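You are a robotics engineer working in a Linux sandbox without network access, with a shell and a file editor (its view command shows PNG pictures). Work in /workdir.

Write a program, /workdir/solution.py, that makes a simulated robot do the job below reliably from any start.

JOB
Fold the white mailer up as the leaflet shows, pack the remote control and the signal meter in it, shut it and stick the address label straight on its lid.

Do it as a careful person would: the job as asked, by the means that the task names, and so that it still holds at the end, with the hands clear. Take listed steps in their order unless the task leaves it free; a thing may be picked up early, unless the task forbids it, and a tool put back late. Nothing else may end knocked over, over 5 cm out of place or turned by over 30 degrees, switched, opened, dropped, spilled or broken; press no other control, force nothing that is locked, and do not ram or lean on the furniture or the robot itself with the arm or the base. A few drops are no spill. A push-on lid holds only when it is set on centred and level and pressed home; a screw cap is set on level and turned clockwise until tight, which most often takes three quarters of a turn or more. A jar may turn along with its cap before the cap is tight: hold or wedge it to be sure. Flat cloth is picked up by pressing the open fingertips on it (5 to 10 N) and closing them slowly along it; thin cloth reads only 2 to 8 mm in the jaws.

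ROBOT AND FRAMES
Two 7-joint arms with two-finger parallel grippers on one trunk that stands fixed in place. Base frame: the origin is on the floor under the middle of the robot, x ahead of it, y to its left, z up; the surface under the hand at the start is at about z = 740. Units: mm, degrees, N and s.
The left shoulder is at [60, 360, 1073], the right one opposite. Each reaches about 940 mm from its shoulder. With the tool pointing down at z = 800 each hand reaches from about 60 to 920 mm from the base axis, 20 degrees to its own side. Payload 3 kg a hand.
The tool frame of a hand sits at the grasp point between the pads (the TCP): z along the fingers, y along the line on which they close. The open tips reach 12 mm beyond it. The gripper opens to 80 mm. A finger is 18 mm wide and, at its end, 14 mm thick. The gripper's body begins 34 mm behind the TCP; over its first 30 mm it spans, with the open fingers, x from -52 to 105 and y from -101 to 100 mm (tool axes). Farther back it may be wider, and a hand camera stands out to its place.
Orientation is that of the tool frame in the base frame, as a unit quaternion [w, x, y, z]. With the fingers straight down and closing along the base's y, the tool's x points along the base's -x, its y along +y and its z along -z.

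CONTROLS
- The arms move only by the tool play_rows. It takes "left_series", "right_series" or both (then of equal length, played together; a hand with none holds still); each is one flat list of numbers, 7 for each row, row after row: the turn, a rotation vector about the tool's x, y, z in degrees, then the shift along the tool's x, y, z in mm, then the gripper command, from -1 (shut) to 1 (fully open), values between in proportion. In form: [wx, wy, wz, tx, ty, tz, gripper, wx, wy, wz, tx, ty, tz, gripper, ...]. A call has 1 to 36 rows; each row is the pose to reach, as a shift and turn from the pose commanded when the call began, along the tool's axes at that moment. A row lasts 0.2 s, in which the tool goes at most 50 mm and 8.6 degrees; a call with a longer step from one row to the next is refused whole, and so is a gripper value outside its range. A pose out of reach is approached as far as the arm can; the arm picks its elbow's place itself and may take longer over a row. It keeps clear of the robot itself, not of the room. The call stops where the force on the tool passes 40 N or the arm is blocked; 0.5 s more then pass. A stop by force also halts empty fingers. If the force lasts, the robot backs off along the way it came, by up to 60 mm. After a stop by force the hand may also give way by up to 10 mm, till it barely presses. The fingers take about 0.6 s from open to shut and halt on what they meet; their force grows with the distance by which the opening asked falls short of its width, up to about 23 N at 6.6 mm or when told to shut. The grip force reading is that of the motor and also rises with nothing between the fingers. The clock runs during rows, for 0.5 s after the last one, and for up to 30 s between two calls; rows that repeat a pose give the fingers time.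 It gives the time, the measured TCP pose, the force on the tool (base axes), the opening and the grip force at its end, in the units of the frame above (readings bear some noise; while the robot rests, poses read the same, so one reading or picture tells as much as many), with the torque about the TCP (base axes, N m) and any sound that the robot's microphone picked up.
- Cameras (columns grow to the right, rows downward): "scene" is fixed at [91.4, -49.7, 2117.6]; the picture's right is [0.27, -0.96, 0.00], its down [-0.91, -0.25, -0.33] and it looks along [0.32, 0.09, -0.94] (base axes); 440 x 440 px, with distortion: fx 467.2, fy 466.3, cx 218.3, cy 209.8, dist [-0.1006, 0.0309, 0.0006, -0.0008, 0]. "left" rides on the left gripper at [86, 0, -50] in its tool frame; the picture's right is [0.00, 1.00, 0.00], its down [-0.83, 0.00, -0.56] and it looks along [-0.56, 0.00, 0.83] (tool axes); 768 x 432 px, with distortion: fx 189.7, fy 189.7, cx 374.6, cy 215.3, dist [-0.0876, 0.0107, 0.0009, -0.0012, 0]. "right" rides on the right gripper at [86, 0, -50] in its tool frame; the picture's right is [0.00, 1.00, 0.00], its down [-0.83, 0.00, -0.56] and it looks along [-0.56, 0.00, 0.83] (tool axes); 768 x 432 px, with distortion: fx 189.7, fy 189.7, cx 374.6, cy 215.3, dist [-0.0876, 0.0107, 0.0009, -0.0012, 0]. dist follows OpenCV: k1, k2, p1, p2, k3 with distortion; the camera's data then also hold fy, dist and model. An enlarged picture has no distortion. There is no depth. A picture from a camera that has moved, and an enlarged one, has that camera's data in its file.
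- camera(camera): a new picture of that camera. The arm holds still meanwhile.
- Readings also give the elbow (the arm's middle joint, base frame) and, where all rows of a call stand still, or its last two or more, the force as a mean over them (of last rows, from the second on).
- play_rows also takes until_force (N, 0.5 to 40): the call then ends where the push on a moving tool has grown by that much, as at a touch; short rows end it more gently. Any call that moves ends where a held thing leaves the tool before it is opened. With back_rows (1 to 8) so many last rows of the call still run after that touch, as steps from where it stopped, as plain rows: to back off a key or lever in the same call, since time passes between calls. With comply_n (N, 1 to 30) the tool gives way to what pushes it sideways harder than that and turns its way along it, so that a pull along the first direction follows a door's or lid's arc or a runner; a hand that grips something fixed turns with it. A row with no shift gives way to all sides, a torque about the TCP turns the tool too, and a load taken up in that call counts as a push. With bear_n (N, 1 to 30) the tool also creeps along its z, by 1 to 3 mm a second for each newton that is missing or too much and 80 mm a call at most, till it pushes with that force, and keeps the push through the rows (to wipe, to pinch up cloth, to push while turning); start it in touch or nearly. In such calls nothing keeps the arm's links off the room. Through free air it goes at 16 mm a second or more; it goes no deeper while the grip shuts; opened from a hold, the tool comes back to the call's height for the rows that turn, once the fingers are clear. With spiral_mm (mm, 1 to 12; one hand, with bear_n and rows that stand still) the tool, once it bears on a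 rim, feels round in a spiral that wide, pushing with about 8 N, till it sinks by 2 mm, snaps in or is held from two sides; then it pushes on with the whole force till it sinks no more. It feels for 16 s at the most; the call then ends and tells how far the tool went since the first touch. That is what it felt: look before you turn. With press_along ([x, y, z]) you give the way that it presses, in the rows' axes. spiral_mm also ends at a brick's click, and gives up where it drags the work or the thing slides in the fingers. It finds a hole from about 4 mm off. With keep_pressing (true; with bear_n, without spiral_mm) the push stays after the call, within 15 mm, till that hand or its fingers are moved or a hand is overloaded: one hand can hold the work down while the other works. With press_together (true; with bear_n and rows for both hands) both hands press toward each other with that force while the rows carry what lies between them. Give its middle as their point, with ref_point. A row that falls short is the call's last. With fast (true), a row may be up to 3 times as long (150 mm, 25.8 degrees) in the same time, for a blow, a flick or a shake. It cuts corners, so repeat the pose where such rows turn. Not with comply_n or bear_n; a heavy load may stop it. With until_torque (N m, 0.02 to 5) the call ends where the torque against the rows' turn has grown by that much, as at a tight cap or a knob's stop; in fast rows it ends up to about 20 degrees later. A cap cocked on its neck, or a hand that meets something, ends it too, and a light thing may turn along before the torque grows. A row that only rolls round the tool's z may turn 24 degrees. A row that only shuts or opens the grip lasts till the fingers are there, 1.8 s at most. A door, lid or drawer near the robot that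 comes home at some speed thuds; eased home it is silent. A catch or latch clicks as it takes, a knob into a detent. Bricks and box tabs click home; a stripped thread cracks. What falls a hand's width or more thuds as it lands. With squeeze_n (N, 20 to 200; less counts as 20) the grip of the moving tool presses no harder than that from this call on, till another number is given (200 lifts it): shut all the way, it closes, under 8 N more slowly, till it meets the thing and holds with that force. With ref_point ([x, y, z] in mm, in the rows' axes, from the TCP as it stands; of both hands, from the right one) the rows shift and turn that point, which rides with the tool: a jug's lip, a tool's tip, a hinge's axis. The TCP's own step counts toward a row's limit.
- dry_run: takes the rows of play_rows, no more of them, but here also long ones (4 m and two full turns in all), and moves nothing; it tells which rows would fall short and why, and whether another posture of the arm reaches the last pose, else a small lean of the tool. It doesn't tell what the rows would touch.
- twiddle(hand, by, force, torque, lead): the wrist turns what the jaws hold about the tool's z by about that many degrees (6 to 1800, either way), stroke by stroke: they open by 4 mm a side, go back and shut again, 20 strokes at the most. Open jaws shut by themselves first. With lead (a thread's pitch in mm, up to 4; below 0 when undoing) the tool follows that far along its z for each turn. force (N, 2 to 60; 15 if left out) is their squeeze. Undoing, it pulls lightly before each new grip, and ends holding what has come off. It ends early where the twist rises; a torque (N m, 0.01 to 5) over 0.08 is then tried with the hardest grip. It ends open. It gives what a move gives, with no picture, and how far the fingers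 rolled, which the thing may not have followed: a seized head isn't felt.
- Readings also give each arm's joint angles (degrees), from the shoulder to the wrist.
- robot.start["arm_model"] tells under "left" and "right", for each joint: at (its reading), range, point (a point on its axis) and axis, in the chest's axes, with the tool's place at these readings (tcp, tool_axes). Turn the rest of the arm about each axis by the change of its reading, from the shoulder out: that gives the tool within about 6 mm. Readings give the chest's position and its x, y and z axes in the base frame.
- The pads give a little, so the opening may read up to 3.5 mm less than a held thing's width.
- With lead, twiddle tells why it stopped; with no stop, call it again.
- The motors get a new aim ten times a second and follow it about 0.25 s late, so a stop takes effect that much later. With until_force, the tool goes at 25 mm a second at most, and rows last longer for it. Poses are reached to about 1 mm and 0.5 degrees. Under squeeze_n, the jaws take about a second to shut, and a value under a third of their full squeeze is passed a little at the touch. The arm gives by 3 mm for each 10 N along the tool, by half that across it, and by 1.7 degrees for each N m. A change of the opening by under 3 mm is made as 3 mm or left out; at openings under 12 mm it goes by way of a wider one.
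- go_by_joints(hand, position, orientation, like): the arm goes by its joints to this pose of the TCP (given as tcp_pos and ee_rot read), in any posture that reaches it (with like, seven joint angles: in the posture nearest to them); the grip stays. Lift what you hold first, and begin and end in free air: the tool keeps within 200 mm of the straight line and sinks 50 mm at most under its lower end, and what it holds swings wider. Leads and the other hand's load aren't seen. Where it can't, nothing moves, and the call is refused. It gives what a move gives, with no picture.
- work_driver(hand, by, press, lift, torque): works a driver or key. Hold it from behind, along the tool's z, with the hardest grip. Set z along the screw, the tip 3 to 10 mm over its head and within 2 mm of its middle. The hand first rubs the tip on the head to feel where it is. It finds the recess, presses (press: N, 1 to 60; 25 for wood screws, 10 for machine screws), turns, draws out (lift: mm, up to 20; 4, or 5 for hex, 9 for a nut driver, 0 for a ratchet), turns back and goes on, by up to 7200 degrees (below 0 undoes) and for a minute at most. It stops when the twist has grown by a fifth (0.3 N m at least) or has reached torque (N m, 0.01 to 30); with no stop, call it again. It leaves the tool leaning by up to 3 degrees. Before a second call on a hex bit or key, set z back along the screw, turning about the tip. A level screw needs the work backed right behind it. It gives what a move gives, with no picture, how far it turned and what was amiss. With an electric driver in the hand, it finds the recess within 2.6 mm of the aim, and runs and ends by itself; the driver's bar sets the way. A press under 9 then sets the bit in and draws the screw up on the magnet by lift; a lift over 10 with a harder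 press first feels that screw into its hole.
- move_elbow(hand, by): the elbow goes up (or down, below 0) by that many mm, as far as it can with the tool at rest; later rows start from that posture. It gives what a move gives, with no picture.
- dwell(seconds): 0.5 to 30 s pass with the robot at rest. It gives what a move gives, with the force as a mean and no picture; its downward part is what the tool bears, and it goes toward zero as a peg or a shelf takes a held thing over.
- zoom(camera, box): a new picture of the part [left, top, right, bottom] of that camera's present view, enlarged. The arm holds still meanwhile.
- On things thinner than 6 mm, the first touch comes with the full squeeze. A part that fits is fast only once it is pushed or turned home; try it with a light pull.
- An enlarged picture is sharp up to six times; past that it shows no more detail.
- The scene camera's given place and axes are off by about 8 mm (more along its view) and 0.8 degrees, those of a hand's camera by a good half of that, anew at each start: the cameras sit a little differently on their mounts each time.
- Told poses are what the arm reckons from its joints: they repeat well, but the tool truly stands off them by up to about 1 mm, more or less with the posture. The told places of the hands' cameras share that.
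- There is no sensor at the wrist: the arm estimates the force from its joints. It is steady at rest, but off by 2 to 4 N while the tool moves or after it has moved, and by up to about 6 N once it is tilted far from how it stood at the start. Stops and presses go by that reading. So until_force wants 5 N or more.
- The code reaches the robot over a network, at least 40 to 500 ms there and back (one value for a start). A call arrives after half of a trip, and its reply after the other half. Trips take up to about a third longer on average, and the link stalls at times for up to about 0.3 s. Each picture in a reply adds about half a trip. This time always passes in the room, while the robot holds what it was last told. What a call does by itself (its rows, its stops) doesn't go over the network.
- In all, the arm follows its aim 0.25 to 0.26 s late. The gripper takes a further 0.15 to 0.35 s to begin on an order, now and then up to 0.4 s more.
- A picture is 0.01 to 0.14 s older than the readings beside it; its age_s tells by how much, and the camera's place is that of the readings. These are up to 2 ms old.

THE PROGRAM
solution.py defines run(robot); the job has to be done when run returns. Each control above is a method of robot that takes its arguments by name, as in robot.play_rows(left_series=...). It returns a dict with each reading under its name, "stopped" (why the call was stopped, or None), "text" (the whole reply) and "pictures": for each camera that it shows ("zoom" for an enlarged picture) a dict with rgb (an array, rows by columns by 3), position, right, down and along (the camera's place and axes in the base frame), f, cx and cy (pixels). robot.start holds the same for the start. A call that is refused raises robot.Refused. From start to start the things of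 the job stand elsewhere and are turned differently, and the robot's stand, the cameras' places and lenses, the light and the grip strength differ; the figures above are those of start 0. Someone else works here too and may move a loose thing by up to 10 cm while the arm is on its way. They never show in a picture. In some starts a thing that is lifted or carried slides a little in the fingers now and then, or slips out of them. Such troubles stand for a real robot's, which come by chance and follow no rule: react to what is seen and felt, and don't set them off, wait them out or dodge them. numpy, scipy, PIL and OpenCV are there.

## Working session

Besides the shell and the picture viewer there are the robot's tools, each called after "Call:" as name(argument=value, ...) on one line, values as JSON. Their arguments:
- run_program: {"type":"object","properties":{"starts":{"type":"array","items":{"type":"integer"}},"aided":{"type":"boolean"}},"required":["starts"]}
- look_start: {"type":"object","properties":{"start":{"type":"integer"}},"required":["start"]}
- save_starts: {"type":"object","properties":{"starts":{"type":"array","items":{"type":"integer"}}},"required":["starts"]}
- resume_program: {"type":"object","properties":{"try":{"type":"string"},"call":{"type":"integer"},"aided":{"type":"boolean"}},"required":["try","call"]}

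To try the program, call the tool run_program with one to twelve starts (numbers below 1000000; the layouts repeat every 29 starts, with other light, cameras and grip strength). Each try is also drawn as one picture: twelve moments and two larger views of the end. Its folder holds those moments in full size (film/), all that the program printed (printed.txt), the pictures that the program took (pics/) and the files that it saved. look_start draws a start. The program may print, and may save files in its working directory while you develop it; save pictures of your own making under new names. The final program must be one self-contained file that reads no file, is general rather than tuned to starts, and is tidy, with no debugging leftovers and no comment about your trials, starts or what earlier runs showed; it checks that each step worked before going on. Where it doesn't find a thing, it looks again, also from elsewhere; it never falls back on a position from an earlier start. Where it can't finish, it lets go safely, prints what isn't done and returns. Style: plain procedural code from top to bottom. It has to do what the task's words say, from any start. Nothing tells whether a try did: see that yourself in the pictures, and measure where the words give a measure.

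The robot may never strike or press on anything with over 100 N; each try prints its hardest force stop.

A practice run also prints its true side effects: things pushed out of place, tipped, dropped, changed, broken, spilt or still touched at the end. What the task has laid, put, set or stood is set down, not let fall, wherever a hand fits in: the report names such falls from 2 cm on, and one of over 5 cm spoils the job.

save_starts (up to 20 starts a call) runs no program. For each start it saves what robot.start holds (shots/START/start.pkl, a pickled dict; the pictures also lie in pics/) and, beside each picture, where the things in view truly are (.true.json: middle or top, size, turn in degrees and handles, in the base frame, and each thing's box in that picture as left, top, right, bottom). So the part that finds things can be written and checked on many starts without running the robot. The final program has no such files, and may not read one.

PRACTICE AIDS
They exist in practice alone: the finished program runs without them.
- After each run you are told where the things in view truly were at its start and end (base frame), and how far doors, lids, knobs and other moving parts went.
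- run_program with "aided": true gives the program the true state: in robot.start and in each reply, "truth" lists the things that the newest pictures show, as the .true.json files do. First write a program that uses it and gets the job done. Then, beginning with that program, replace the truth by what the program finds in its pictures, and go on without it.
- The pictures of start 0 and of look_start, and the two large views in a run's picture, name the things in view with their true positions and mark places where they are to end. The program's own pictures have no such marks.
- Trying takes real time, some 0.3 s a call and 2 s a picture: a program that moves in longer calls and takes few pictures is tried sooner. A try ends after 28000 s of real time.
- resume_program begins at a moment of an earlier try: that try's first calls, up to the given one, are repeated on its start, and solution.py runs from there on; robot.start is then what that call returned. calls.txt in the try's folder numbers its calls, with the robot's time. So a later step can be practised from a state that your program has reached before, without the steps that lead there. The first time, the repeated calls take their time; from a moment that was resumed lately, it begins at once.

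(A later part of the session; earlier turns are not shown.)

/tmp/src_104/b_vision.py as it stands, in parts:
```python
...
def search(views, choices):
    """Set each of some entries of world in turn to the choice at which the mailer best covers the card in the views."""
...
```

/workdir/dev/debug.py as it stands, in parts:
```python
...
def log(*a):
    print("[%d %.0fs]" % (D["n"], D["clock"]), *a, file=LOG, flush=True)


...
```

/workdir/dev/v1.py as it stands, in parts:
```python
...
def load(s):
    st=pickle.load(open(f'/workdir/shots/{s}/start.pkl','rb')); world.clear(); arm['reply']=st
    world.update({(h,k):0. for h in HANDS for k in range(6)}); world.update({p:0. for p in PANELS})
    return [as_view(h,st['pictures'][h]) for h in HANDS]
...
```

```bash
cd /workdir; dev/L 106_start71 . END 160 | head -50
```

```text
[413] seat_tab:1384 | r [85.5 -0.2 22.6] F[0 -0.3 3.4] w27.8 front=89.7 back=77.0 lfe=85.8 lbe=88.2 rfe=89.4 rbe=89.1 ro=88.9 rt=56.9 ri=100.1 box@[0.5 -1.4 2]0
[414] seat_tab:1387 | r [92.4 0.1 22.6] F[1.4 0.1 0.4] w8.9 back=77.6 rfe=89.9 rbe=90.0 ro=90.4 rt=58.3 ri=121.2
[415] seat_tab:1391 | r [91.9 -0.2 22.5] F[-2.6 -1.1 3.2] w15.1 rt=51.1 ri=120.2
[416] seat_tab:1393 | r [92.4 0 22.3] F[-0.3 -0.6 2] w10.6 back=78.2 rt=54.8 ri=121.9
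[417] seat_tab:1394 | r [92 0.9 19.4] F[4 -4.7 14.7] w10.3 back=78.8 rt=56.2 ri=121.1
[418] seat_tab:1396 | r [91.8 1.2 19.3] F[5.7 -7 20.9] w10.3 rt=57.6 ri=120.0
[419] seat_tab:1397 | r [91.5 1.4 18.7] F[2.8 -3.4 19.1] w15.4 back=79.6 rbe=90.5 rt=61.0 ri=113.2
[420] seat_tab:1400 | r [93.2 1.6 18.6] F[3.8 -5 22.9] w15.4 back=80.2 rbe=91.0 rt=64.5 ri=112.1
[421] seat_tab:1400 | r [93.8 1.8 18.3] F[3.3 -2.9 23] w15.4 back=80.8 rt=68.6 ri=109.2
[422] seat_tab:1400 | r [93.3 1.9 18.2] F[5.2 -3.8 24.8] w15.1 back=81.2 rbe=90.6 rt=69.3 ri=108.5
[423] seat_tab:1401 | r [93.1 -0.6 22.6] F[-1.5 -1.4 1.9] w15.4 rfe=89.5 rbe=89.4 ro=89.7 rt=63.0 ri=110.6
[424] seat_tab:1387 | r [92.7 0 22.6] F[2.7 1.2 1.6] w8.9 rfe=89.9 rbe=89.9 ro=90.4 rt=60.4 ri=119.2
[425] seat_tab:1391 | r [92.5 -0.1 22.6] F[-1.3 -0.9 2] w15.1 rfe=89.5 rbe=89.5 ro=89.9 rt=58.7 ri=114.8
[426] seat_tab:1393 | r [93 0 22.5] F[0.8 -0.4 2.9] w9.1 rfe=90.0 rbe=90.0 ro=90.4 rt=60.4 ri=119.0
[427] seat_tab:1394 | r [92.5 1.1 18.6] F[4.7 -2.3 13.8] w9.6 rt=65.9 ri=113.6
[428] seat_tab:1396 | r [92.1 1.4 18.3] F[5.9 -4.3 19.4] w9.8 rt=68.9 ri=110.2
[429] seat_tab:1397 | r [91.7 1.2 18.3] F[2 -3.3 19.7] w14.9 ri=109.6
[430] seat_tab:1400 | r [93.5 1.4 18.3] F[5.9 -4.9 22.5] w14.9 rbe=90.4
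[431] seat_tab:1400 | r [94.2 1.5 18.4] F[4.7 -3.1 23.3] w15.1 rfe=90.5
[432] seat_tab:1400 | r [93.8 1.6 18.3] F[4.7 -4.3 23.8] w14.9 rfe=91.0
[433] seat_tab:1401 | r [93.7 -0.3 22.7] F[-1.3 0.7 2.9] w14.9 rfe=89.5 rbe=89.5 ro=89.8 rt=64.0 ri=111.0
[434] seat_tab:1387 | r [92.6 0.4 22.6] F[2.3 -1.3 2.9] w8.9 rfe=89.9 rbe=89.9 ro=90.4 rt=60.7 ri=118.9
[435] seat_tab:1391 | r [92.4 0.4 22.7] F[-2.2 -1.4 2.4] w15.1 rfe=89.5 rbe=89.5 ro=89.9 rt=58.9 ri=114.4
[436] seat_tab:1393 | r [92.7 -0.1 21.6] F[1.7 0.1 3.8] w10.3 rt=60.4 ri=117.5
[437] seat_tab:1394 | r [93 -0.1 21.5] F[2.3 0.2 2.1] w9.1 STOP row 1 (right hand): the held thing left the tool; the comma rfe=89.9 rbe=90.0 ro=90.4 rt=61.0 ri
[438] seat_tab:1396 | r [92.1 1.6 17.8] F[3.1 -2.1 18.5] w10.1 rt=72.5 ri=106.7
[439] seat_tab:1397 | r [91.9 1.6 17.4] F[-0.6 -1.4 16.2] w14.9 back=81.9 rt=76.3 ri=102.8
[440] seat_tab:1400 | r [93.5 1.6 16.6] F[5.5 -4.5 21.2] w14.9 click back=82.7 rt=84.2 ri=95.0
[441] seat_tab:1400 | r [94.3 1.8 16.2] F[3.5 -2.2 21.3] w14.9 back=83.4 rt=88.7 ri=91.7
[442] seat_tab:1400 | r [93.3 1.7 15.9] F[2.4 -3.5 23.3] w14.9 rt=90.6 ri=89.8
[443] seat_tab:1401 | r [93.9 -0.1 22.4] F[-0.1 -0.3 2.2] w14.9 back=88.2 rw=90.3 rfe=89.4 rbe=89.4 ro=89.5 rt=90.0 ri=89.3
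[444] seat_tab:1404 | r [93.1 -0.3 89.5] F[-0.3 -0.4 2.9] w40.1 
[445] experiment:2108 | l [-65.3 -54 119.9] F[1.8 0.7 -3.7] w30.0 lid=-81.2
[452] == fit_box cpu 0.9 [564.3 134.8 -90.4] share 0.77 box err uv[0.2 0.3] yaw -0.4 (age 0) front=93 back=82/88 lid=-75/-81 tuck=77/65 lw=89/89 lfe=90 lbe=90/8
[452] END cpu 1.311129234
```

```bash
cd /workdir; cat > /tmp/st.py <<'EOF'
import re,glob,sys
for d in sorted(glob.glob('/workdir/runs/%s_start*'%sys.argv[1])):
    L=open(d+'/log.txt').read()
    for k in (7,8):
        m=re.search(r'step %d .*?(step %d|END cpu)'%(k,k+1),L,re.S)
        if not m: continue
        out=[]
        for l in m.group(0).split('\n'):
            if 'seat_tab' in l and 'TROUBLE' not in l:
                n=[float(x) for x in re.findall(r'-?\d+\.\d*',l.split('|')[1])[:7]]
                if n[2]<20.5: out.append('%.1f/%.0f%s%s'%(n[2],n[5],'w%.1f'%n[6] if n[6]<12 else '','*' if 'click' in l else ''))
                elif n[6]<13: out.append('(%.1f)'%n[6])
            elif 'TROUBLE' in l: out.append('TROUBLE')
        t=re.findall(r' [lr]t=(\d+)(?= |$)',m.group(0),re.M)
        print(d.split('start')[1],k,' '.join(out)[:230])
EOF
cp /tmp/st.py dev/st.py; python dev/st.py 104; dev/L 104_start7 "step 8" "step 9" 300 | sed 's/ q\[[^]]*\]//g' | grep -v "feel_table\|edge_on" | cut -c1-150 | head -24
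```

```text
18 7 (9.0) (9.4) 17.8/14w9.4 17.3/11 16.6/16* 16.1/19 15.6/21
18 8 (9.4) (10.5) 15.6/10w10.1* 15.6/12 15.4/15 15.5/21 15.5/22
24 7 (9.2) (9.9) 17.3/15w10.2 16.9/13 16.2/17* 15.7/22 15.6/24
24 8 (9.2) (9.9) 16.9/3w9.5 15.8/12* 15.6/17 15.4/23 15.4/26
27 7 (9.2) (9.2) 17.4/15w10.0 16.9/14* 15.9/18 15.9/19 15.6/22
27 8 (9.2) (10.4) 16.1/11w10.0* 16.0/10 15.7/16 15.7/22 15.7/22
59 7 (9.2) (9.2) 17.6/17w9.6 17.1/14 16.7/17* 15.9/21 15.6/22
59 8 (9.2) (12.2) 15.7/13w9.6* 15.7/12 15.6/18 15.5/22 15.5/22
64 7 (9.2) (9.4) 17.7/16w9.9 17.1/16 16.7/16* 15.9/19 15.6/21
64 8 (9.2) 17.7/1w9.4* 16.1/10 15.7/16 15.5/21 15.5/22
7 7 (9.4) (10.1) 17.9/16w10.4 17.9/16 18.0/21 18.1/21 18.1/20 (9.4) (9.7) 17.6/13w10.1 17.2/13 16.5/18* 16.1/20 15.8/18
7 8 TROUBLE (9.4) (10.4) 17.8/19w10.4 17.7/19 17.7/21 17.9/21 17.8/24 (9.4) (10.1) 17.9/20w10.4 17.8/18 17.8/22 18.0/20 17.9/25 (9.4) (11.2) 17.7/19w11.2 17.6/20 17.7/23 17.8/22 17.8/20 (9.4) (10.4) 17.8/18w10.8 17.7/18 17.5/22 17.6/2
71 7 (8.9) (10.6) 19.3/15w10.3 19.2/14 18.6/19 18.3/23 18.3/22 (9.1) (9.1) 18.5/14w9.6 18.1/14 18.1/20 18.3/21 18.3/20 (9.1) (10.1) 18.4/14w10.8 18.2/14 18.3/21 18.1/22 18.0/26 (8.9) (9.1) 18.4/14w9.6 18.2/13 18.3/17 18.0/20 17.9/22 (8
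73 7 (9.0) (9.2) 18.5/14w9.5 18.2/13 17.0/19* 16.5/17 16.2/17
73 8 (9.2) (10.3) 16.3/10w9.7* 15.6/10 15.4/16 15.3/19 15.3/22
78 7 (9.1) (9.1) 17.2/9w9.5 16.9/7* 15.8/11 15.3/17 15.4/22
78 8 (9.1) (9.5) 16.3/16w9.5* 16.0/13 15.9/19 15.7/25 15.7/25
86 7 (9.2) (9.4) 17.8/16w9.9 17.3/14 16.7/18* 16.0/23 15.9/23
86 8 (9.2) (9.4) 16.3/10w9.7* 15.9/7 15.7/13 15.6/22 15.6/17
[360] #### step 8 rolling a side wall
[364] roll_side:1357 | r [64.2 -53.2 74.8] F[0.2 0.5 0.9] w35.6 
[365] roll_side:1358 | r [64.3 -52.6 38.4] F[0.6 -0.3 1.3] w35.6 
[366] pinch_card:1106 | r [64.2 -52.6 38.7] F[0.3 0.1 1.5] w2.9 
[371] pry_up:1196 | l [-231.9 -29.8 1.2] F[-5.1 0.2 0.6] w0.0 
[378] pry_up:1198 | l [-207.8 -29.3 43.8] F[-12 0.7 9.1] w0.0 lt=7 li=43 box@[3.9 -1.6 2]-0
[379] pry_up:1201 | l [-235.4 -29.7 2.1] F[-0.1 -1.7 -0.3] w0.0 lt=-0 li=17 box@[-0.1 -1.5 2]-0
[380] curl_side:1335 | l [-178.2 -29.8 81.1] F[-1.9 -1.9 -0.5] w11.9 lo=34 lt=11 li=37
[381] curl_side:1338 | l [-69.8 -29.7 84] F[-1.7 -1.4 6.4] w11.5 lfe=90 lbe=90 lo=90 lt=17 li=40
[382] curl_side:1344 | l [-62.4 -29.9 70.2] F[-2.2 0.3 -0.1] w11.9 lo=88 lt=60 li=27
[383] roll_side:1364 | l [-122.1 -29.6 64.5] F[-1 -1.3 1.2] w69.5 lfe=87 lbe=88 lo=62
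[384] persist:176 | l [-114.3 -23.6 52.9] F[-1.7 -0.6 1.6] w61.9 lo=60 lt=70 li=32
[385] persist:176 | l [-79.8 -16.4 55.3] F[-0.8 -1.3 0.2] w36.0 lfe=89 lo=89
[386] persist:176 | l [-82.2 -7.1 41.7] F[-1.3 -0.6 0.4] w31.3 lt=94 li=36
[387] persist:176 | l [-86.2 -0.2 32] F[1 -1 3] w23.0 lt=98 li=57
[388] persist:176 | l [-89.2 -0.2 31.7] F[2.3 -2.6 1.5] w19.1 lt=96 li=65
[389] seat_tab:1380 | l [-84.9 0.5 22.9] F[0.1 -0.9 2.2] w28.1 lt=98 li=58
[390] seat_tab:1383 | l [-90 -0.2 23.7] F[2.1 -2.1 2.8] w17.6 lt=81 li=87
[390] TROUBLE the side wall did not roll over the ears achieve:1813 <lambda>:1839 roll_side:1371 seat_tab:1386
[391] recover:1798 | l [-91 0.1 22.8] F[-0.2 -0.6 1] w41.8 li=75
[392] lift_off:228 | l [-92 0 187.9] F[-0.2 -0.7 0.2] w41.4 lt=56 li=44
[393] recover:1798 | r [64.2 -52.7 38.4] F[1.1 -0 1] w27.0 
[394] lift_off:228 | r [63.7 -52.1 189.5] F[1.1 -0.2 0.1] w27.0 lfe=86 lo=50
[399] == fit_box cpu 1.0 [432.2 48 -87.9] share 0.91 box err uv[-0 1.2] yaw 0.1 (age 0) front=92 back=90 lid=-83/-81 tuck=67/66 lw=93/89 lfe=89 lbe=77
```

```bash
cd /workdir; dev/L 104_start7 "step 8" "step 9" 300 | sed 's/ q\[[^]]*\]//g' | grep -v "feel_table\|edge_on" | cut -c1-150 | tail -n +25; grep -c . /dev/null; grep "^\[390 \|^\[366 " runs/104_start7/log.txt | cut -c1-100; python - <<'EOF'
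import pickle
for s in (7,71,24):
    print(s,[ (k,v) for k,v in pickle.load(open(f'/workdir/runs/104_start{s}/state08.pkl','rb'))['arm']['reply'].items() if 'finger' in k])
EOF
```

```text
[403] roll_side:1357 | r [64.6 -52.9 74.1] F[-0 -0.5 1.5] w36.4 
[404] roll_side:1358 | r [63.7 -53.1 38.1] F[0.1 0.4 0.8] w36.4 
[405] pinch_card:1106 | r [64.1 -53.3 38.1] F[0.6 -0.2 1] w2.9 
[406] roll_side:1361 | l [-131.7 -29.9 59.7] F[-2.3 -0.9 -1.3] w69.8 
[407] persist:176 | l [-122.2 -24.1 49] F[-2.5 -0.2 -0.5] w60.8 lt=60 li=46
[408] persist:176 | l [-80.5 -16.3 54.7] F[-1.1 -0.4 0.3] w36.7 lfe=89 lo=88
[409] persist:176 | l [-82.7 -6.9 41.2] F[-2.4 -0.4 1.7] w31.3 lt=76 li=59
[410] persist:176 | l [-87.3 -0.6 31.2] F[-0.1 -1.9 1.6] w22.3 lt=87 li=71
[411] persist:176 | l [-90.3 -0.5 31.5] F[1.2 -1.6 1.2] w16.9 lt=84 li=82
[412] seat_tab:1380 | l [-85.7 0.1 22.5] F[-0.1 -0.4 2.1] w28.1 lt=86 li=72
[413] seat_tab:1383 | l [-92.8 -0.5 23.2] F[0.9 -0.3 4.8] w9.4 lo=90 lt=70 li=110
[414] seat_tab:1387 | l [-92.7 -0.6 22.5] F[0.6 -0.3 0.8] w15.1 
[415] seat_tab:1389 | l [-92.5 -0.6 22.6] F[1.8 -0.6 0.8] w10.4 
[416] seat_tab:1390 | l [-92.1 0.1 17.8] F[-0.9 -5.5 18.8] w10.4 
[417] seat_tab:1391 | l [-92.1 0.3 17.7] F[1.4 -5.8 18.6] w15.5 li=108
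[418] seat_tab:1394 | l [-94.3 0.3 17.7] F[-1.8 -3 21.4] w15.5 
[419] seat_tab:1394 | l [-94.6 0.3 17.9] F[-1.7 -2.8 21.2] w15.8 lbe=90
[420] seat_tab:1394 | l [-94.5 0.4 17.8] F[-2.2 -4.1 23.8] w15.8 
[421] seat_tab:1395 | l [-93.8 -0.3 22.4] F[-0.6 0.7 1] w15.5 
[422] seat_tab:1383 | l [-92.6 -0.3 22.6] F[-1.1 0 0.8] w9.4 li=110
[423] seat_tab:1387 | l [-92.7 -0.3 22.6] F[-0.7 0 0.9] w15.1 
[424] seat_tab:1389 | l [-92.4 -0.2 22.6] F[-0.5 -0.5 3.9] w10.1 
[425] seat_tab:1390 | l [-92.1 0.4 17.9] F[-3.5 -0.9 19.5] w10.4 
[426] seat_tab:1391 | l [-91.9 0.6 17.8] F[-1.5 -2.4 18.3] w15.5 li=108
[427] seat_tab:1394 | l [-93.9 0.8 17.8] F[-3.3 -3.7 21.6] w15.5 
[428] seat_tab:1394 | l [-94.4 0.8 18] F[-2 -3.6 20.2] w15.8 
[429] seat_tab:1394 | l [-94.1 0.8 17.9] F[-3.4 -4.3 25.1] w15.5 
[430] seat_tab:1395 | l [-93.7 0.3 23] F[-0.4 -0.6 -0.1] w15.5 
[431] seat_tab:1383 | l [-92.6 0.1 23.1] F[-1.5 -0.4 0.7] w9.4 li=111
[432] seat_tab:1387 | l [-91.7 -0.3 22.3] F[1 -0.8 0.9] w15.8 lt=73 li=100
[433] seat_tab:1389 | l [-92.3 0 22.3] F[0.7 -1.4 1.6] w11.2 lt=70 li=108
[434] seat_tab:1390 | l [-92.1 0.5 17.7] F[-2 -3.3 19.1] w11.2 
[435] seat_tab:1391 | l [-92.2 0.5 17.6] F[-0.4 -4.3 19.5] w15.1 
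[436] seat_tab:1394 | l [-93.7 0.7 17.7] F[-3.6 -5.9 22.8] w15.5 
[437] seat_tab:1394 | l [-94.1 0.7 17.8] F[-2.4 -4.2 22.4] w16.2 
[438] seat_tab:1394 | l [-94 0.7 17.8] F[-1.8 -4.4 20.5] w15.8 
[439] seat_tab:1395 | l [-94 -0.2 22.6] F[-1 -0.6 -0.3] w15.5 
[440] seat_tab:1383 | l [-92.6 -0.1 22.5] F[-3.3 -0.7 1.7] w9.4 li=111
[441] seat_tab:1387 | l [-92.5 -0.3 22.6] F[-1.7 -0.7 2] w15.5 li=104
[442] seat_tab:1389 | l [-92.5 -0.1 22.6] F[-1.5 -1.3 3.9] w10.4 li=108
[443] seat_tab:1390 | l [-92.4 0.6 17.8] F[-2.9 -1.9 18.2] w10.8 
[444] seat_tab:1391 | l [-92.4 0.7 17.7] F[-0.4 -3.3 17.7] w14.8 
[445] seat_tab:1394 | l [-94.2 1 17.5] F[-2.2 -5.5 21.8] w15.1 
[446] seat_tab:1394 | l [-94.7 1 17.6] F[-1.5 -4.1 22.6] w15.8 
[447] seat_tab:1394 | l [-94.4 1.1 17.5] F[-2.8 -5.6 26.4] w15.1 
[448] seat_tab:1395 | l [-94.1 0 22.6] F[-0.5 -0.8 -1.2] w14.8 
[449] seat_tab:1398 | l [-92.8 -0.3 90.1] F[-0.1 -0.2 -0.5] w40.0 
[450] roll_side:1372 | r [64.6 -53.3 119.7] F[1.6 1.3 -0.4] w29.9 
[457] == fit_box cpu 0.9 [432.2 48.7 -87.9] share 0.95 box err uv[-0.7 2.3] yaw 0.1 (age 0) front=92 back=90 lid=-83/-81 tuck=68/66 lw=93/89 lfe=89 lb
[461] roll_side:1357 | r [63.7 -53.8 75.1] F[1.4 -0.3 1.6] w36.4 
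[462] roll_side:1358 | r [63.8 -52.7 38] F[1.8 -0.5 0.6] w36.4 
[463] pinch_card:1106 | r [63.8 -52.7 38.1] F[2 -0.3 0.6] w2.9 
[464] roll_side:1361 | l [-120.5 -30.3 65.4] F[-1.1 -0.7 0.9] w69.8 
[465] persist:176 | l [-113.4 -24 52.6] F[-0.9 -1.9 -0.9] w61.9 
[466] persist:176 | l [-80.6 -15.4 54.1] F[0.1 -1.2 0.3] w35.6 
[467] persist:176 | l [-83 -6.9 41.4] F[0.4 -0.1 -1] w32.4 
[468] persist:176 | l [-87.2 0.1 31.1] F[-0.3 -0.3 0.6] w23.4 
[469] persist:176 | l [-92 0.3 31.1] F[-0.4 -0.4 0.7] w14.4 li=107
[470] seat_tab:1380 | l [-86.1 -0.2 22.2] F[-0.5 -1.3 1.4] w27.4 
[471] seat_tab:1383 | l [-91.9 -0.1 22.4] F[1 -2 0.1] w9.4 li=111
[472] seat_tab:1387 | l [-91.7 -0.1 22.4] F[1.4 -1.7 -0.1] w15.5 li=104
[473] seat_tab:1389 | l [-91.5 -0.2 22.5] F[0.9 -1.3 0.2] w10.4 li=108
[474] seat_tab:1390 | l [-91.2 0.7 17.6] F[-0.9 -1.9 17.5] w10.8 
[475] seat_tab:1391 | l [-91.1 0.7 17.5] F[1.5 -2.5 17.5] w14.8 
[476] seat_tab:1394 | l [-93.3 0.7 17.7] F[0.1 -3.2 19.8] w15.1 
[477] seat_tab:1394 | l [-93.6 0.7 17.8] F[-0.9 -3.3 23] w15.8 
[478] seat_tab:1394 | l [-93.5 0.6 17.7] F[0.4 -3.9 20.6] w15.5 
[479] seat_tab:1395 | l [-92.7 0.1 22.3] F[0.7 -1 -0.2] w14.8 
[480] seat_tab:1383 | l [-92.1 0.2 22.3] F[1.1 -0.8 0.5] w9.4 li=111
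[481] seat_tab:1387 | l [-91.6 0.2 22.6] F[2.5 -0.9 0.5] w15.8 lt=71 li=103
[482] seat_tab:1389 | l [-92.1 0.4 22.4] F[2 -0.3 3] w9.4 li=109
[483] seat_tab:1390 | l [-91.9 -0.2 16.4] F[-0.4 -0.7 1.4] w9.7 click STOP row 7 (left hand): the held thing left the tool; the comman lt=82 li=98
[484] seat_tab:1391 | l [-91.8 0.3 15.9] F[0.6 -3.7 9.8] w14.8 lt=88 li=92
[485] seat_tab:1394 | l [-93.1 0.7 15.2] F[-1.8 -5.7 18.4] w14.8 lt=93 li=87
[486] seat_tab:1394 | l [-94.1 0.7 15.2] F[-3.4 -4.6 20.9] w14.8 
[487] seat_tab:1394 | l [-93.4 0.7 15.1] F[-2.2 -5 20.9] w14.8 
[488] seat_tab:1395 | l [-93.2 0.3 23] F[-0.2 -0.7 1.4] w14.8 
[489] seat_tab:1398 | l [-92.2 -0.1 89.9] F[0.2 -0.1 0.1] w39.6 
[490] roll_side:1372 | r [64.1 -52.9 119.3] F[0.6 -0.9 0.1] w29.9 
[497] == fit_box cpu 0.8 [431.9 48.6 -88.1] share 0.96 box err uv[-0.5 0.9] yaw -0.1 (age 0) front=92 back=90 lid=-82/-81 tuck=68/66 lw=92/89 lfe=89 l
[497] #### step 9 packing the remote
0
[366 732s] play pinch_card:1106 | r [ 64.2 -52.6  38.7] F[0.3 0.1 1.5] w2.9 q[  1  28  34 148 -23   
[390 787s] play seat_tab:1383 | l [-90.   -0.2  23.7] F[ 2.1 -2.1  2.8] w17.6 q[ 39  20  -6 149  13 
[390 787s] TROUBLE the side wall did not roll over the ears  achieve:1813 <lambda>:1839 roll_side:13
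7 [('left_finger_force', 0.1), ('right_finger_force', 0.0)]Traceback (most recent call last):
  File "<stdin>", line 3, in <module>
FileNotFoundError: [Errno 2] No such file or directory: '/workdir/runs/104_start71/state08.pkl'
```

```bash
cd /workdir && wc -l src/*.py && grep -n "^def " src/e_fold.py && cat /tmp/x.py
```

```text
  280 src/a_core.py
  449 src/b_vision.py
  132 src/c_look.py
  217 src/d_plan.py
  326 src/e_fold.py
  217 src/f_pack.py
  191 src/g_label.py
   99 src/h_run.py
 1911 total
5:def in_corner(where, corner, axes, gap, z):
11:def slide_blank(grips, path):
25:def wall_grip(hand, z=38, opening=0, where=None, u=64):
30:def pinch_card(hand):
35:def drag(path):
50:def make_ready(stage):
86:def on_flap(angle, radius, above):
91:def flap_finger(u, v, azimuth, camera, lean=0):
101:def hold_down(hand, u, v, axes, against=(0, 0), opening=80, newtons=28):
109:def pry_up(fingers, length, angles):
130:def sweep_over(fingers, length, angle, radius, seconds=6):
147:def raise_front_wall():
161:def crease_tuck():
173:def crease_wings():
183:def wing_grip(hand, wall, lid, opening=0, above=4):
190:def raise_back_wall():
213:def fold_ears(hand):
242:def side_finger(hand, u, z, opening=0, v=-30, tilt=0, trailing=False):
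248:def note_side(hand, *angles):
252:def curl_side(hand):
273:def roll_side(hand):
301:def seat_tab(hand):
def experiment():
    seat_tab("right")
    go("left", *[shifted("left", opening=30)] * 3, shifted("left", (0, 0, 82), 30))
    look(dict.fromkeys(SIDE_PANELS["right"], 90))
FINE=0.4
```

```bash
cd /workdir && cat src/e_fold.py
```

```text
# ---------------------------------------------------------------- sliding the mailer about

def in_corner(where, corner, axes, gap, z):
    """Shut fingers in a corner between an ear and a side wall of the flat blank."""
    half = abs(spin(where[2]).T @ axes)[:2, :2] @ (9, 13)
    return at(*corner * (half + (140.2, 53.8) + gap), z, axes, 0, where=where)


def slide_blank(grips, path):
    """Carry the blank along between fingers that stand in two opposite corners, just clear of the table."""
    def both(places, *spots):
        return {hand: [in_corner(where, *grip, gap, table[hand] + z) for where in places for gap, z in spots]
                for hand, grip in grips.items()}

    bring_hands({hand: in_corner(path[0], *grip, 5, 170) for hand, grip in grips.items()})
    table = feel_table({hand: in_corner(path[0], *grip, 5, 0) for hand, grip in grips.items()})
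    move(both(path[:1], (5, 1.5), (2.2, 1.5)), mm=2.5)
    move(both(path, (2.2, 1.5)), mm=4.5)
    move(both(path[-1:], (2.2, 1.5), (5.5, 2), (5.5, 6), (5.5, 60)), mm=20)
    set_place("box", path[-1])


def wall_grip(hand, z=38, opening=0, where=None, u=64):
    """Fingers astride the standing front wall."""
    return at(SIDE[hand] * u, -53, z, tool(mirrored(hand, 0), 18, mirrored(hand, 180), where), opening, where=where)


def pinch_card(hand):
    if jaws(hand, 0, 5) < 1.0:
        raise Trouble("the card was not between the fingers")


def drag(path):
    """Take the mailer along a path by its front wall."""
    hand = max(HANDS, key=lambda hand: min(
        400 + (hand == "right"), *(np.linalg.norm((wall_grip(hand, where=where, u=100)[0] - SHOULDER[hand])[:2])
                                   for where in path)))
    bring_hands({hand: wall_grip(hand, 170, 26, u=30), OTHER[hand]: aside(OTHER[hand])})
    go(hand, wall_grip(hand, 75, 26, u=30))
    go(hand, wall_grip(hand, 42, 26, u=30), mm=10)
    pinch_card(hand)
    go(hand, *[wall_grip(hand, 42, where=where, u=30) for where in path], mm=15)
    set_place("box", path[-1])
    jaws(hand, 22)
    go(hand, wall_grip(hand, 90, 22, u=30), mm=20)


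def make_ready(stage):
    """Bring the mailer to a place with room for a stage, and move loose things out of that room."""
    facing = mirrored(world["front hand"], 0) if stage == "lid" else -90
    nudges = 0
    for _ in range(12):
        start = place("box")
        goal = work_place(stage, start, facing)
        near = np.all(abs(goal - start) < (18, 18, 6))
        if near and nudges > 2:
            goal = start
        path, plan = [], None
        if world["front"] < 60 and np.any(goal != start):
            plan = plan_slide(start, goal + near * np.sign(goal - start) * PLAY)
            path = [where for _, places in plan for where in places]
        elif np.any(goal != start):
            path = between(start, (*goal[:2], start[2] + wrap(goal[2] - start[2])))
        taken = room_taken(stage, goal, path)
        in_the_way = [name for name in loose_items() if np.any(taken & covered([footprint(name)], place(name)))]
        if not in_the_way and not path:
            return
        try:
            if in_the_way:
                park(in_the_way[0], taken)
            elif plan:
                slide_blank(*plan[0])
            else:
                drag(path)
        except (Trouble, arm["robot"].Refused) as trouble:
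            recover(trouble)
        nudges += near and not in_the_way
        look({})
    raise Trouble("the mailer could not be brought to a free place")


# ---------------------------------------------------------------- creasing the flat flaps

def on_flap(angle, radius, above):
    """Distance from the crease and height of a point by a flap that stands at an angle."""
    return radius * unit(angle) + above * unit(angle + 90) + (0, 1.5)


def flap_finger(u, v, azimuth, camera, lean=0):
    """Gives the poses that put the outer corner of the leading finger at a distance from a crease and a height."""
    axes = leaning(camera, lean)
    lead = -np.sign(along_box(axes[:, 1])[:2] @ unit(azimuth))

    def finger(distance, z, opening=0):
        return lowest_at(*(distance * unit(azimuth) + (u, v)), z, axes, opening, lead * (opening / 2 + 13))
    return finger


def hold_down(hand, u, v, axes, against=(0, 0), opening=80, newtons=28):
    """Pin the card to the table with open fingers, leaning against the push that is to come."""
    for z, mm in ((40, 40), (9, 11), (3, 2)):
        go(hand, lowest_at(u, v, z, axes, opening), mm=mm)
    bear(hand, newtons)
    bear(hand, newtons, spin(world["box", "yaw"]) @ np.append((force(hand)[:2] - against) / 3.5, 0), rows=3)


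def pry_up(fingers, length, angles):
    """Push on the edges of flaps and take them up by friction, so that they stay a little off the table."""
    def edge(hand, radius, part, sink=0):
        distance, z = on_flap(np.interp(part, (0, 1), (np.clip(angles[hand] - 5, 0, 25), 51)), radius, -0.5)
        return fingers[hand](distance, table[hand] + z - sink)

    def through(*spots):
        return {hand: [edge(hand, *spot) for spot in spots] for hand in fingers}

    table = feel_table({hand: finger(length + 6, 0) for hand, finger in fingers.items()})
    if min(angles.values()) > 13:
        return
    move(through((length + 5, 0), (length + 2, 0)), mm=2.5)
    radius = length - edge_on(through(*[(length - step, 0, 0.3 + 0.2 * step) for step in range(7)]), 8.5)
    move(through(*[(radius, part) for part in np.linspace(0.06, 1, 13)]), mm=9)
    if min(np.linalg.norm(measured(hand)[0] - arm[hand][0]) for hand in fingers) < 1.5:
        raise Trouble("a flap slipped off the finger")
    move({hand: [edge(hand, length + 6, 1), *[finger(length + 6, table[hand] + z) for z in (0.6 * length, 8, 2)]]
          for hand, finger in fingers.items()}, mm=12)


def sweep_over(fingers, length, angle, radius, seconds=6):
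    """Take raised flaps up, fold them far over and keep them there, so that they spring back to upright."""
    def through(*spots):
        return {hand: [finger(*spot) for spot in spots] for hand, finger in fingers.items()}

    path = []
    for now in np.interp(np.linspace(0, 1, 29), (0, 0.6, 1), (12, 90, angle)):
        distance, z = on_flap(now, radius, -1.5)
        if now <= 90:
            distance, z = on_flap(now, length - 3, -1.5) - (0, np.interp(now, (45, 90), (8, length - 3 - radius)))
        path.append((distance, max(z, 2.8), np.clip((now - 40) * 1.2, 0, 80)))
    move(through(*path[:-2]), mm=7)
    edge_on(through(*np.linspace(path[-3], path[-1], 5)[1:]), 15)
    wait(seconds)
    move(through(*path[-3:-13:-2], (28, radius, 80), (28, 90, 80)), mm=20)


def raise_front_wall():
    hand = "left" if world["box", "y"] < 0 else "right"
    other, sign = OTHER[hand], SIDE[hand]
    finger, holder = flap_finger(sign * 24, -51.5, -90, mirrored(hand, 0), 22), leaning(mirrored(other, 0), 22)
    bring_hands({hand: at(sign * 45, -130, 160, leaning(mirrored(hand, 0), 22)),
                 other: at(-sign * 60, 30, 160, holder, 80)})
    hold_down(other, -sign * 24, 30, holder, (0, 5))
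    pry_up({hand: finger}, 59, {hand: world["front"]})
    lift_off(other)
    hold_down(other, -sign * 24, 125, holder, (0, 5))
    sweep_over({hand: finger}, 59, 159, 44)
    lift_off(other)


def crease_tuck():
    hand = "left" if world["box", "y"] > LEFT_FROM else "right"
    other, sign = OTHER[hand], SIDE[hand]
    finger, holder = flap_finger(sign * 24, 210.1, 90, mirrored(hand, 0), 22), leaning(mirrored(other, 0), 22)
    bring_hands({hand: at(sign * 60, 270, 160, leaning(mirrored(hand, 0), 22)),
                 other: at(-sign * 60, 90, 160, holder, 80)})
    hold_down(other, -sign * 24, 90, holder, (0, -5))
    pry_up({hand: finger}, 52.4, {hand: world["tuck"]})
    sweep_over({hand: finger}, 52.4, 115, 38)
    lift_off(other)


def crease_wings():
    """Both wings at once, so that the two pushes balance."""
    fingers = {hand: flap_finger(SIDE[hand] * 84.5, 170, mirrored(hand, 0), 270) for hand in HANDS}
    bring_hands({hand: finger(80, 160) for hand, finger in fingers.items()})
    pry_up(fingers, 48.5, {hand: world[hand + " wing"] for hand in HANDS})
    sweep_over(fingers, 48.5, 152, 27)


# ---------------------------------------------------------------- standing the walls up

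def wing_grip(hand, wall, lid, opening=0, above=4):
    """Fingers astride the wing on a hand's side, with the back wall and the lid at these angles to the table."""
    spot = (51.5, 1.5) + 59 * unit(wall) + 26 * unit(lid) + above * unit(lid + 90)
    outward = turn((-SIDE[hand], 0, 0), np.interp(wall, (90, 140), (0, 12)))
    return at(SIDE[hand] * 84.5, *spot, leaning(270, lid) @ outward, opening)


def raise_back_wall():
    """Carry the lid forward by a wing, keeping it about level, so that the back wall folds over the floor."""
    hand = "left" if world["box", "y"] > LEFT_FROM else "right"
    other, sign = OTHER[hand], SIDE[hand]
    holder, wall, lid = leaning(270, 24), world["back"], world["back"] + world["lid"]
    bring_hands({other: lowest_at(-sign * 150, -10, 150, leaning(270, 10), 80),
                 hand: wing_grip(hand, wall, lid, 36, 160)}, (other, ELBOW_IN))
    go(other, lowest_at(-sign * 150, -22, 40, holder, 80))
    hold_down(other, -sign * 48, -22, holder, (0, -4), newtons=27)
    go(hand, wing_grip(hand, wall, lid, 36, 60))
    go(hand, wing_grip(hand, wall, lid, 36), mm=14)
    pinch_card(hand)
    world.update({"back": 60.0, "lid": -65.0, "left back ear": -21.0, "right back ear": -21.0})
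    go(hand, *[wing_grip(hand, now, np.interp(now, (0, 30, 70, 147), (0, 14, 8, 10)))
               for now in np.linspace(wall + 5, 147, 32)], mm=10)
    edge_on({hand: [wing_grip(hand, now, 10) for now in (150, 153, 156, 159)]}, 15)
    wait(6)
    go(hand, *[wing_grip(hand, now, 10) for now in range(140, 89, -10)], mm=12)
    go(hand, *[wing_grip(hand, 90, 10, 30)] * 3, wing_grip(hand, 90, 10, 30, 80), at(sign * 140, 90, 180, tool(270), 30))
    lift_off(other, 30)
    go(other, lowest_at(-sign * 48, -26, 130, holder, 80))


def fold_ears(hand):
    """Swing the two ears on a hand's side far in, while the other hand pins the opposite side down."""
    other, sign = OTHER[hand], SIDE[hand]

    def ear(end, angle, opening=0, z=31):
        wall = world[end] - 90
        axes = leaning(mirrored(hand, -angle), 12) if end == "back" else tool(mirrored(hand, 180 + angle))
        u, v = (92.3, 51.5) + 38 * unit(-angle) - (0, 15 * np.sin(np.radians(wall)))
        return at(sign * u, v if end == "back" else -v, z, axes, opening, (0, 0, 12))

    holder = tool(mirrored(other, 0))
    bring_hands({other: at(-sign * 200, 0, 150, holder, 64), hand: ear("back", 90, 80, 150)})
    hold_down(other, -sign * 180, 0, holder, opening=64, newtons=28)
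    for end, least in (("back", 5), ("front", 12)):
        name = f"{hand} {end} ear"
        if world[name] > 65:
            continue
        start = max(least, world[name])
        go(hand, ear(end, 90, 80, 110), ear(end, start, 80, 110), ear(end, start, 80, 70))
        go(hand, ear(end, start, 80), mm=14)
        pinch_card(hand)
        go(hand, *[ear(end, angle) for angle in np.linspace(start, 148, 20)], mm=12)
        edge_on({hand: [ear(end, angle) for angle in (152, 156, 160)]}, 12)
        wait(8)
        go(hand, *[ear(end, angle) for angle in np.linspace(146, 90, 8)], *[ear(end, 90, 30)] * 3,
           ear(end, 90, 30, 110), mm=20)
    lift_off(other)


def side_finger(hand, u, z, opening=0, v=-30, tilt=0, trailing=False):
    """The pose that puts the outer corner of the finger nearer to the mailer's middle, or of the other, at a point."""
    across = SIDE[hand] * (1 if trailing else -1) * np.sign(along_box(tool(270)[:, 1])[0]) * (opening / 2 + 13)
    return at(SIDE[hand] * u, v, z, tool(270, tilt, mirrored(hand, 180)), opening, (0, across, 12))


def note_side(hand, *angles):
    world.update(zip(SIDE_PANELS[hand], map(float, angles)))


def curl_side(hand):
    """Take a flat side up by its edge, stand its outer wall against the ears and lay its inner wall over them."""
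    def finger(*spot, **more):
        return side_finger(hand, *spot, **more)

    def hem(distance, z):
        return finger(160 + distance, z)

    pry_up({hand: hem}, 57, {hand: sum(world[panel] for panel in SIDE_PANELS[hand])})
    go(hand, finger(214, 2.8), finger(210, 16), finger(204, 32, 12), finger(184, 61, 12), finger(160, 81, 12), mm=6)
    note_side(hand, 50, 10, 22)
    arc = [(95.8, 1.5) + 100.3 * unit(angle + 22.5) for angle in range(35, 93, 3)]
    go(hand, *[finger(*spot, 12) for spot in arc], *[finger(*arc[-1], 12, tilt=tilt) for tilt in range(0, 36, 5)])
    over = []
    for angle in np.linspace(142, 215, 18):
        sink = np.clip((angle - 142) / 15, 0, 1) * np.array([1.5 * unit(angle)[1], 2.5])
        spot = (95.4, 60.5) + 14.8 * unit(angle - 22) - sink
        over.append(finger(*spot, 12, tilt=max(0, 195 - angle), trailing=True))
    go(hand, *over, finger(44, 70, 12), mm=4, degrees=5)


def roll_side(hand):
    """Roll a side wall over the ears and lock it, while the other hand holds the front wall."""
    def astride(u, z, opening, v, tilt, lean):
        return side_finger(hand, *laid((u - 95.8, z - 1.5), (95.8, 1.5, -lean)), opening, v, tilt + lean)

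    other, (outer, top, inner) = OTHER[hand], (world[panel] for panel in SIDE_PANELS[hand])
    curled = outer > 30 and top + inner > 52
    lean = np.clip(86 - outer, 24, 38) if curled else 26
    above = astride(52, 150, 70, -30, 0, lean) if curled else side_finger(hand, 226, 160)
    bring_hands({other: wall_grip(other, 125, 36), hand: above}, (other, ELBOW_OUT))
    go(other, wall_grip(other, 75, 36))
    go(other, wall_grip(other, 38, 36), mm=13)
    pinch_card(other)
    if curled:
        go(hand, astride(52, 100, 70, -30, 0, lean), astride(44, 70, 70, -30, 0, lean), mm=8)
    else:
        curl_side(hand)
        go(hand, *[astride(44, 70, 12, -30, 0, now) for now in np.linspace(0, lean, 7)],
           *[astride(44, 70, 70, -30, 0, lean)] * 3)
    note_side(hand, 52, 42, 54)
    spots = [(44, 70, 70, -30, 0, lean), (47, 61, 62, -24, 7, lean), (50, 60, 36, -16, 10, 0), (54, 43, 31.5, -7, 4, 0),
             (63, 31, 22.5, 0, 0, 0), (72, 31, 13, 0, 0, 0)]
    for stretch in zip(spots, spots[1:]):
        persist(hand, *[astride(*spot) for spot in np.linspace(*stretch, 8)[1:]], mm=4)
    seat_tab(hand)
    go(other, *[shifted(other, opening=30)] * 3, shifted(other, (0, 0, 82), 30))


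def seat_tab(hand):
    """Guide the inner wall down between the fingers and press it with the palm, till its tab clicks into the floor."""
    def astride(z, opening, u, tilt=0):
        return at(SIDE[hand] * u, 0, z, tool(270, tilt, mirrored(hand, 0)), opening)

    go(hand, *[astride(31, 28, 86)] * 3, astride(22.5, 28, 86), mm=4)
    clicks = arm["clicks"]
    for play in (0.3, -0.2, 0.8, -0.5):
        go(hand, *[astride(22.5, 2 * (99 - u), u) for u in (87.5, 89, 90.5, 92)], *[astride(22.5, 0, 92.3)] * 4)
        thickness, middle = width(hand), abs(tip(hand)[0])
        if not 7.5 < thickness < 12:
            raise Trouble("the side wall did not roll over the ears")
        go(hand, *[astride(22.5, 15, middle)] * 3)
        free, z = force(hand)[2], 12
        go(hand, *[astride(22, thickness + play, middle)] * 4)
        go(hand, *[astride(z, thickness + play, middle)] * 3, mm=1.2, slack=30)
        z -= np.clip((24 - force(hand)[2] + free) / 3.5, 0, 3)
        go(hand, *[astride(z, thickness + play, middle)] * 5, mm=1.2, slack=30)
        go(hand, *[astride(z, 15, middle + 1)] * 4, slack=30)
        for tilt in (3, 4.5, 3.5):
            z -= np.clip((22 - force(hand)[2] + free) / 3.5, -2, 2.5)
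            go(hand, *[astride(z, 15, middle + 0.7 * tilt, tilt)] * 6, mm=1.2, slack=30)
        go(hand, astride(22.5, 15, middle + 1), mm=4)
        if arm["clicks"] > clicks:
            break
    go(hand, *[astride(22.5, 40, 92.3)] * 4, astride(90, 40, 92.3))
```

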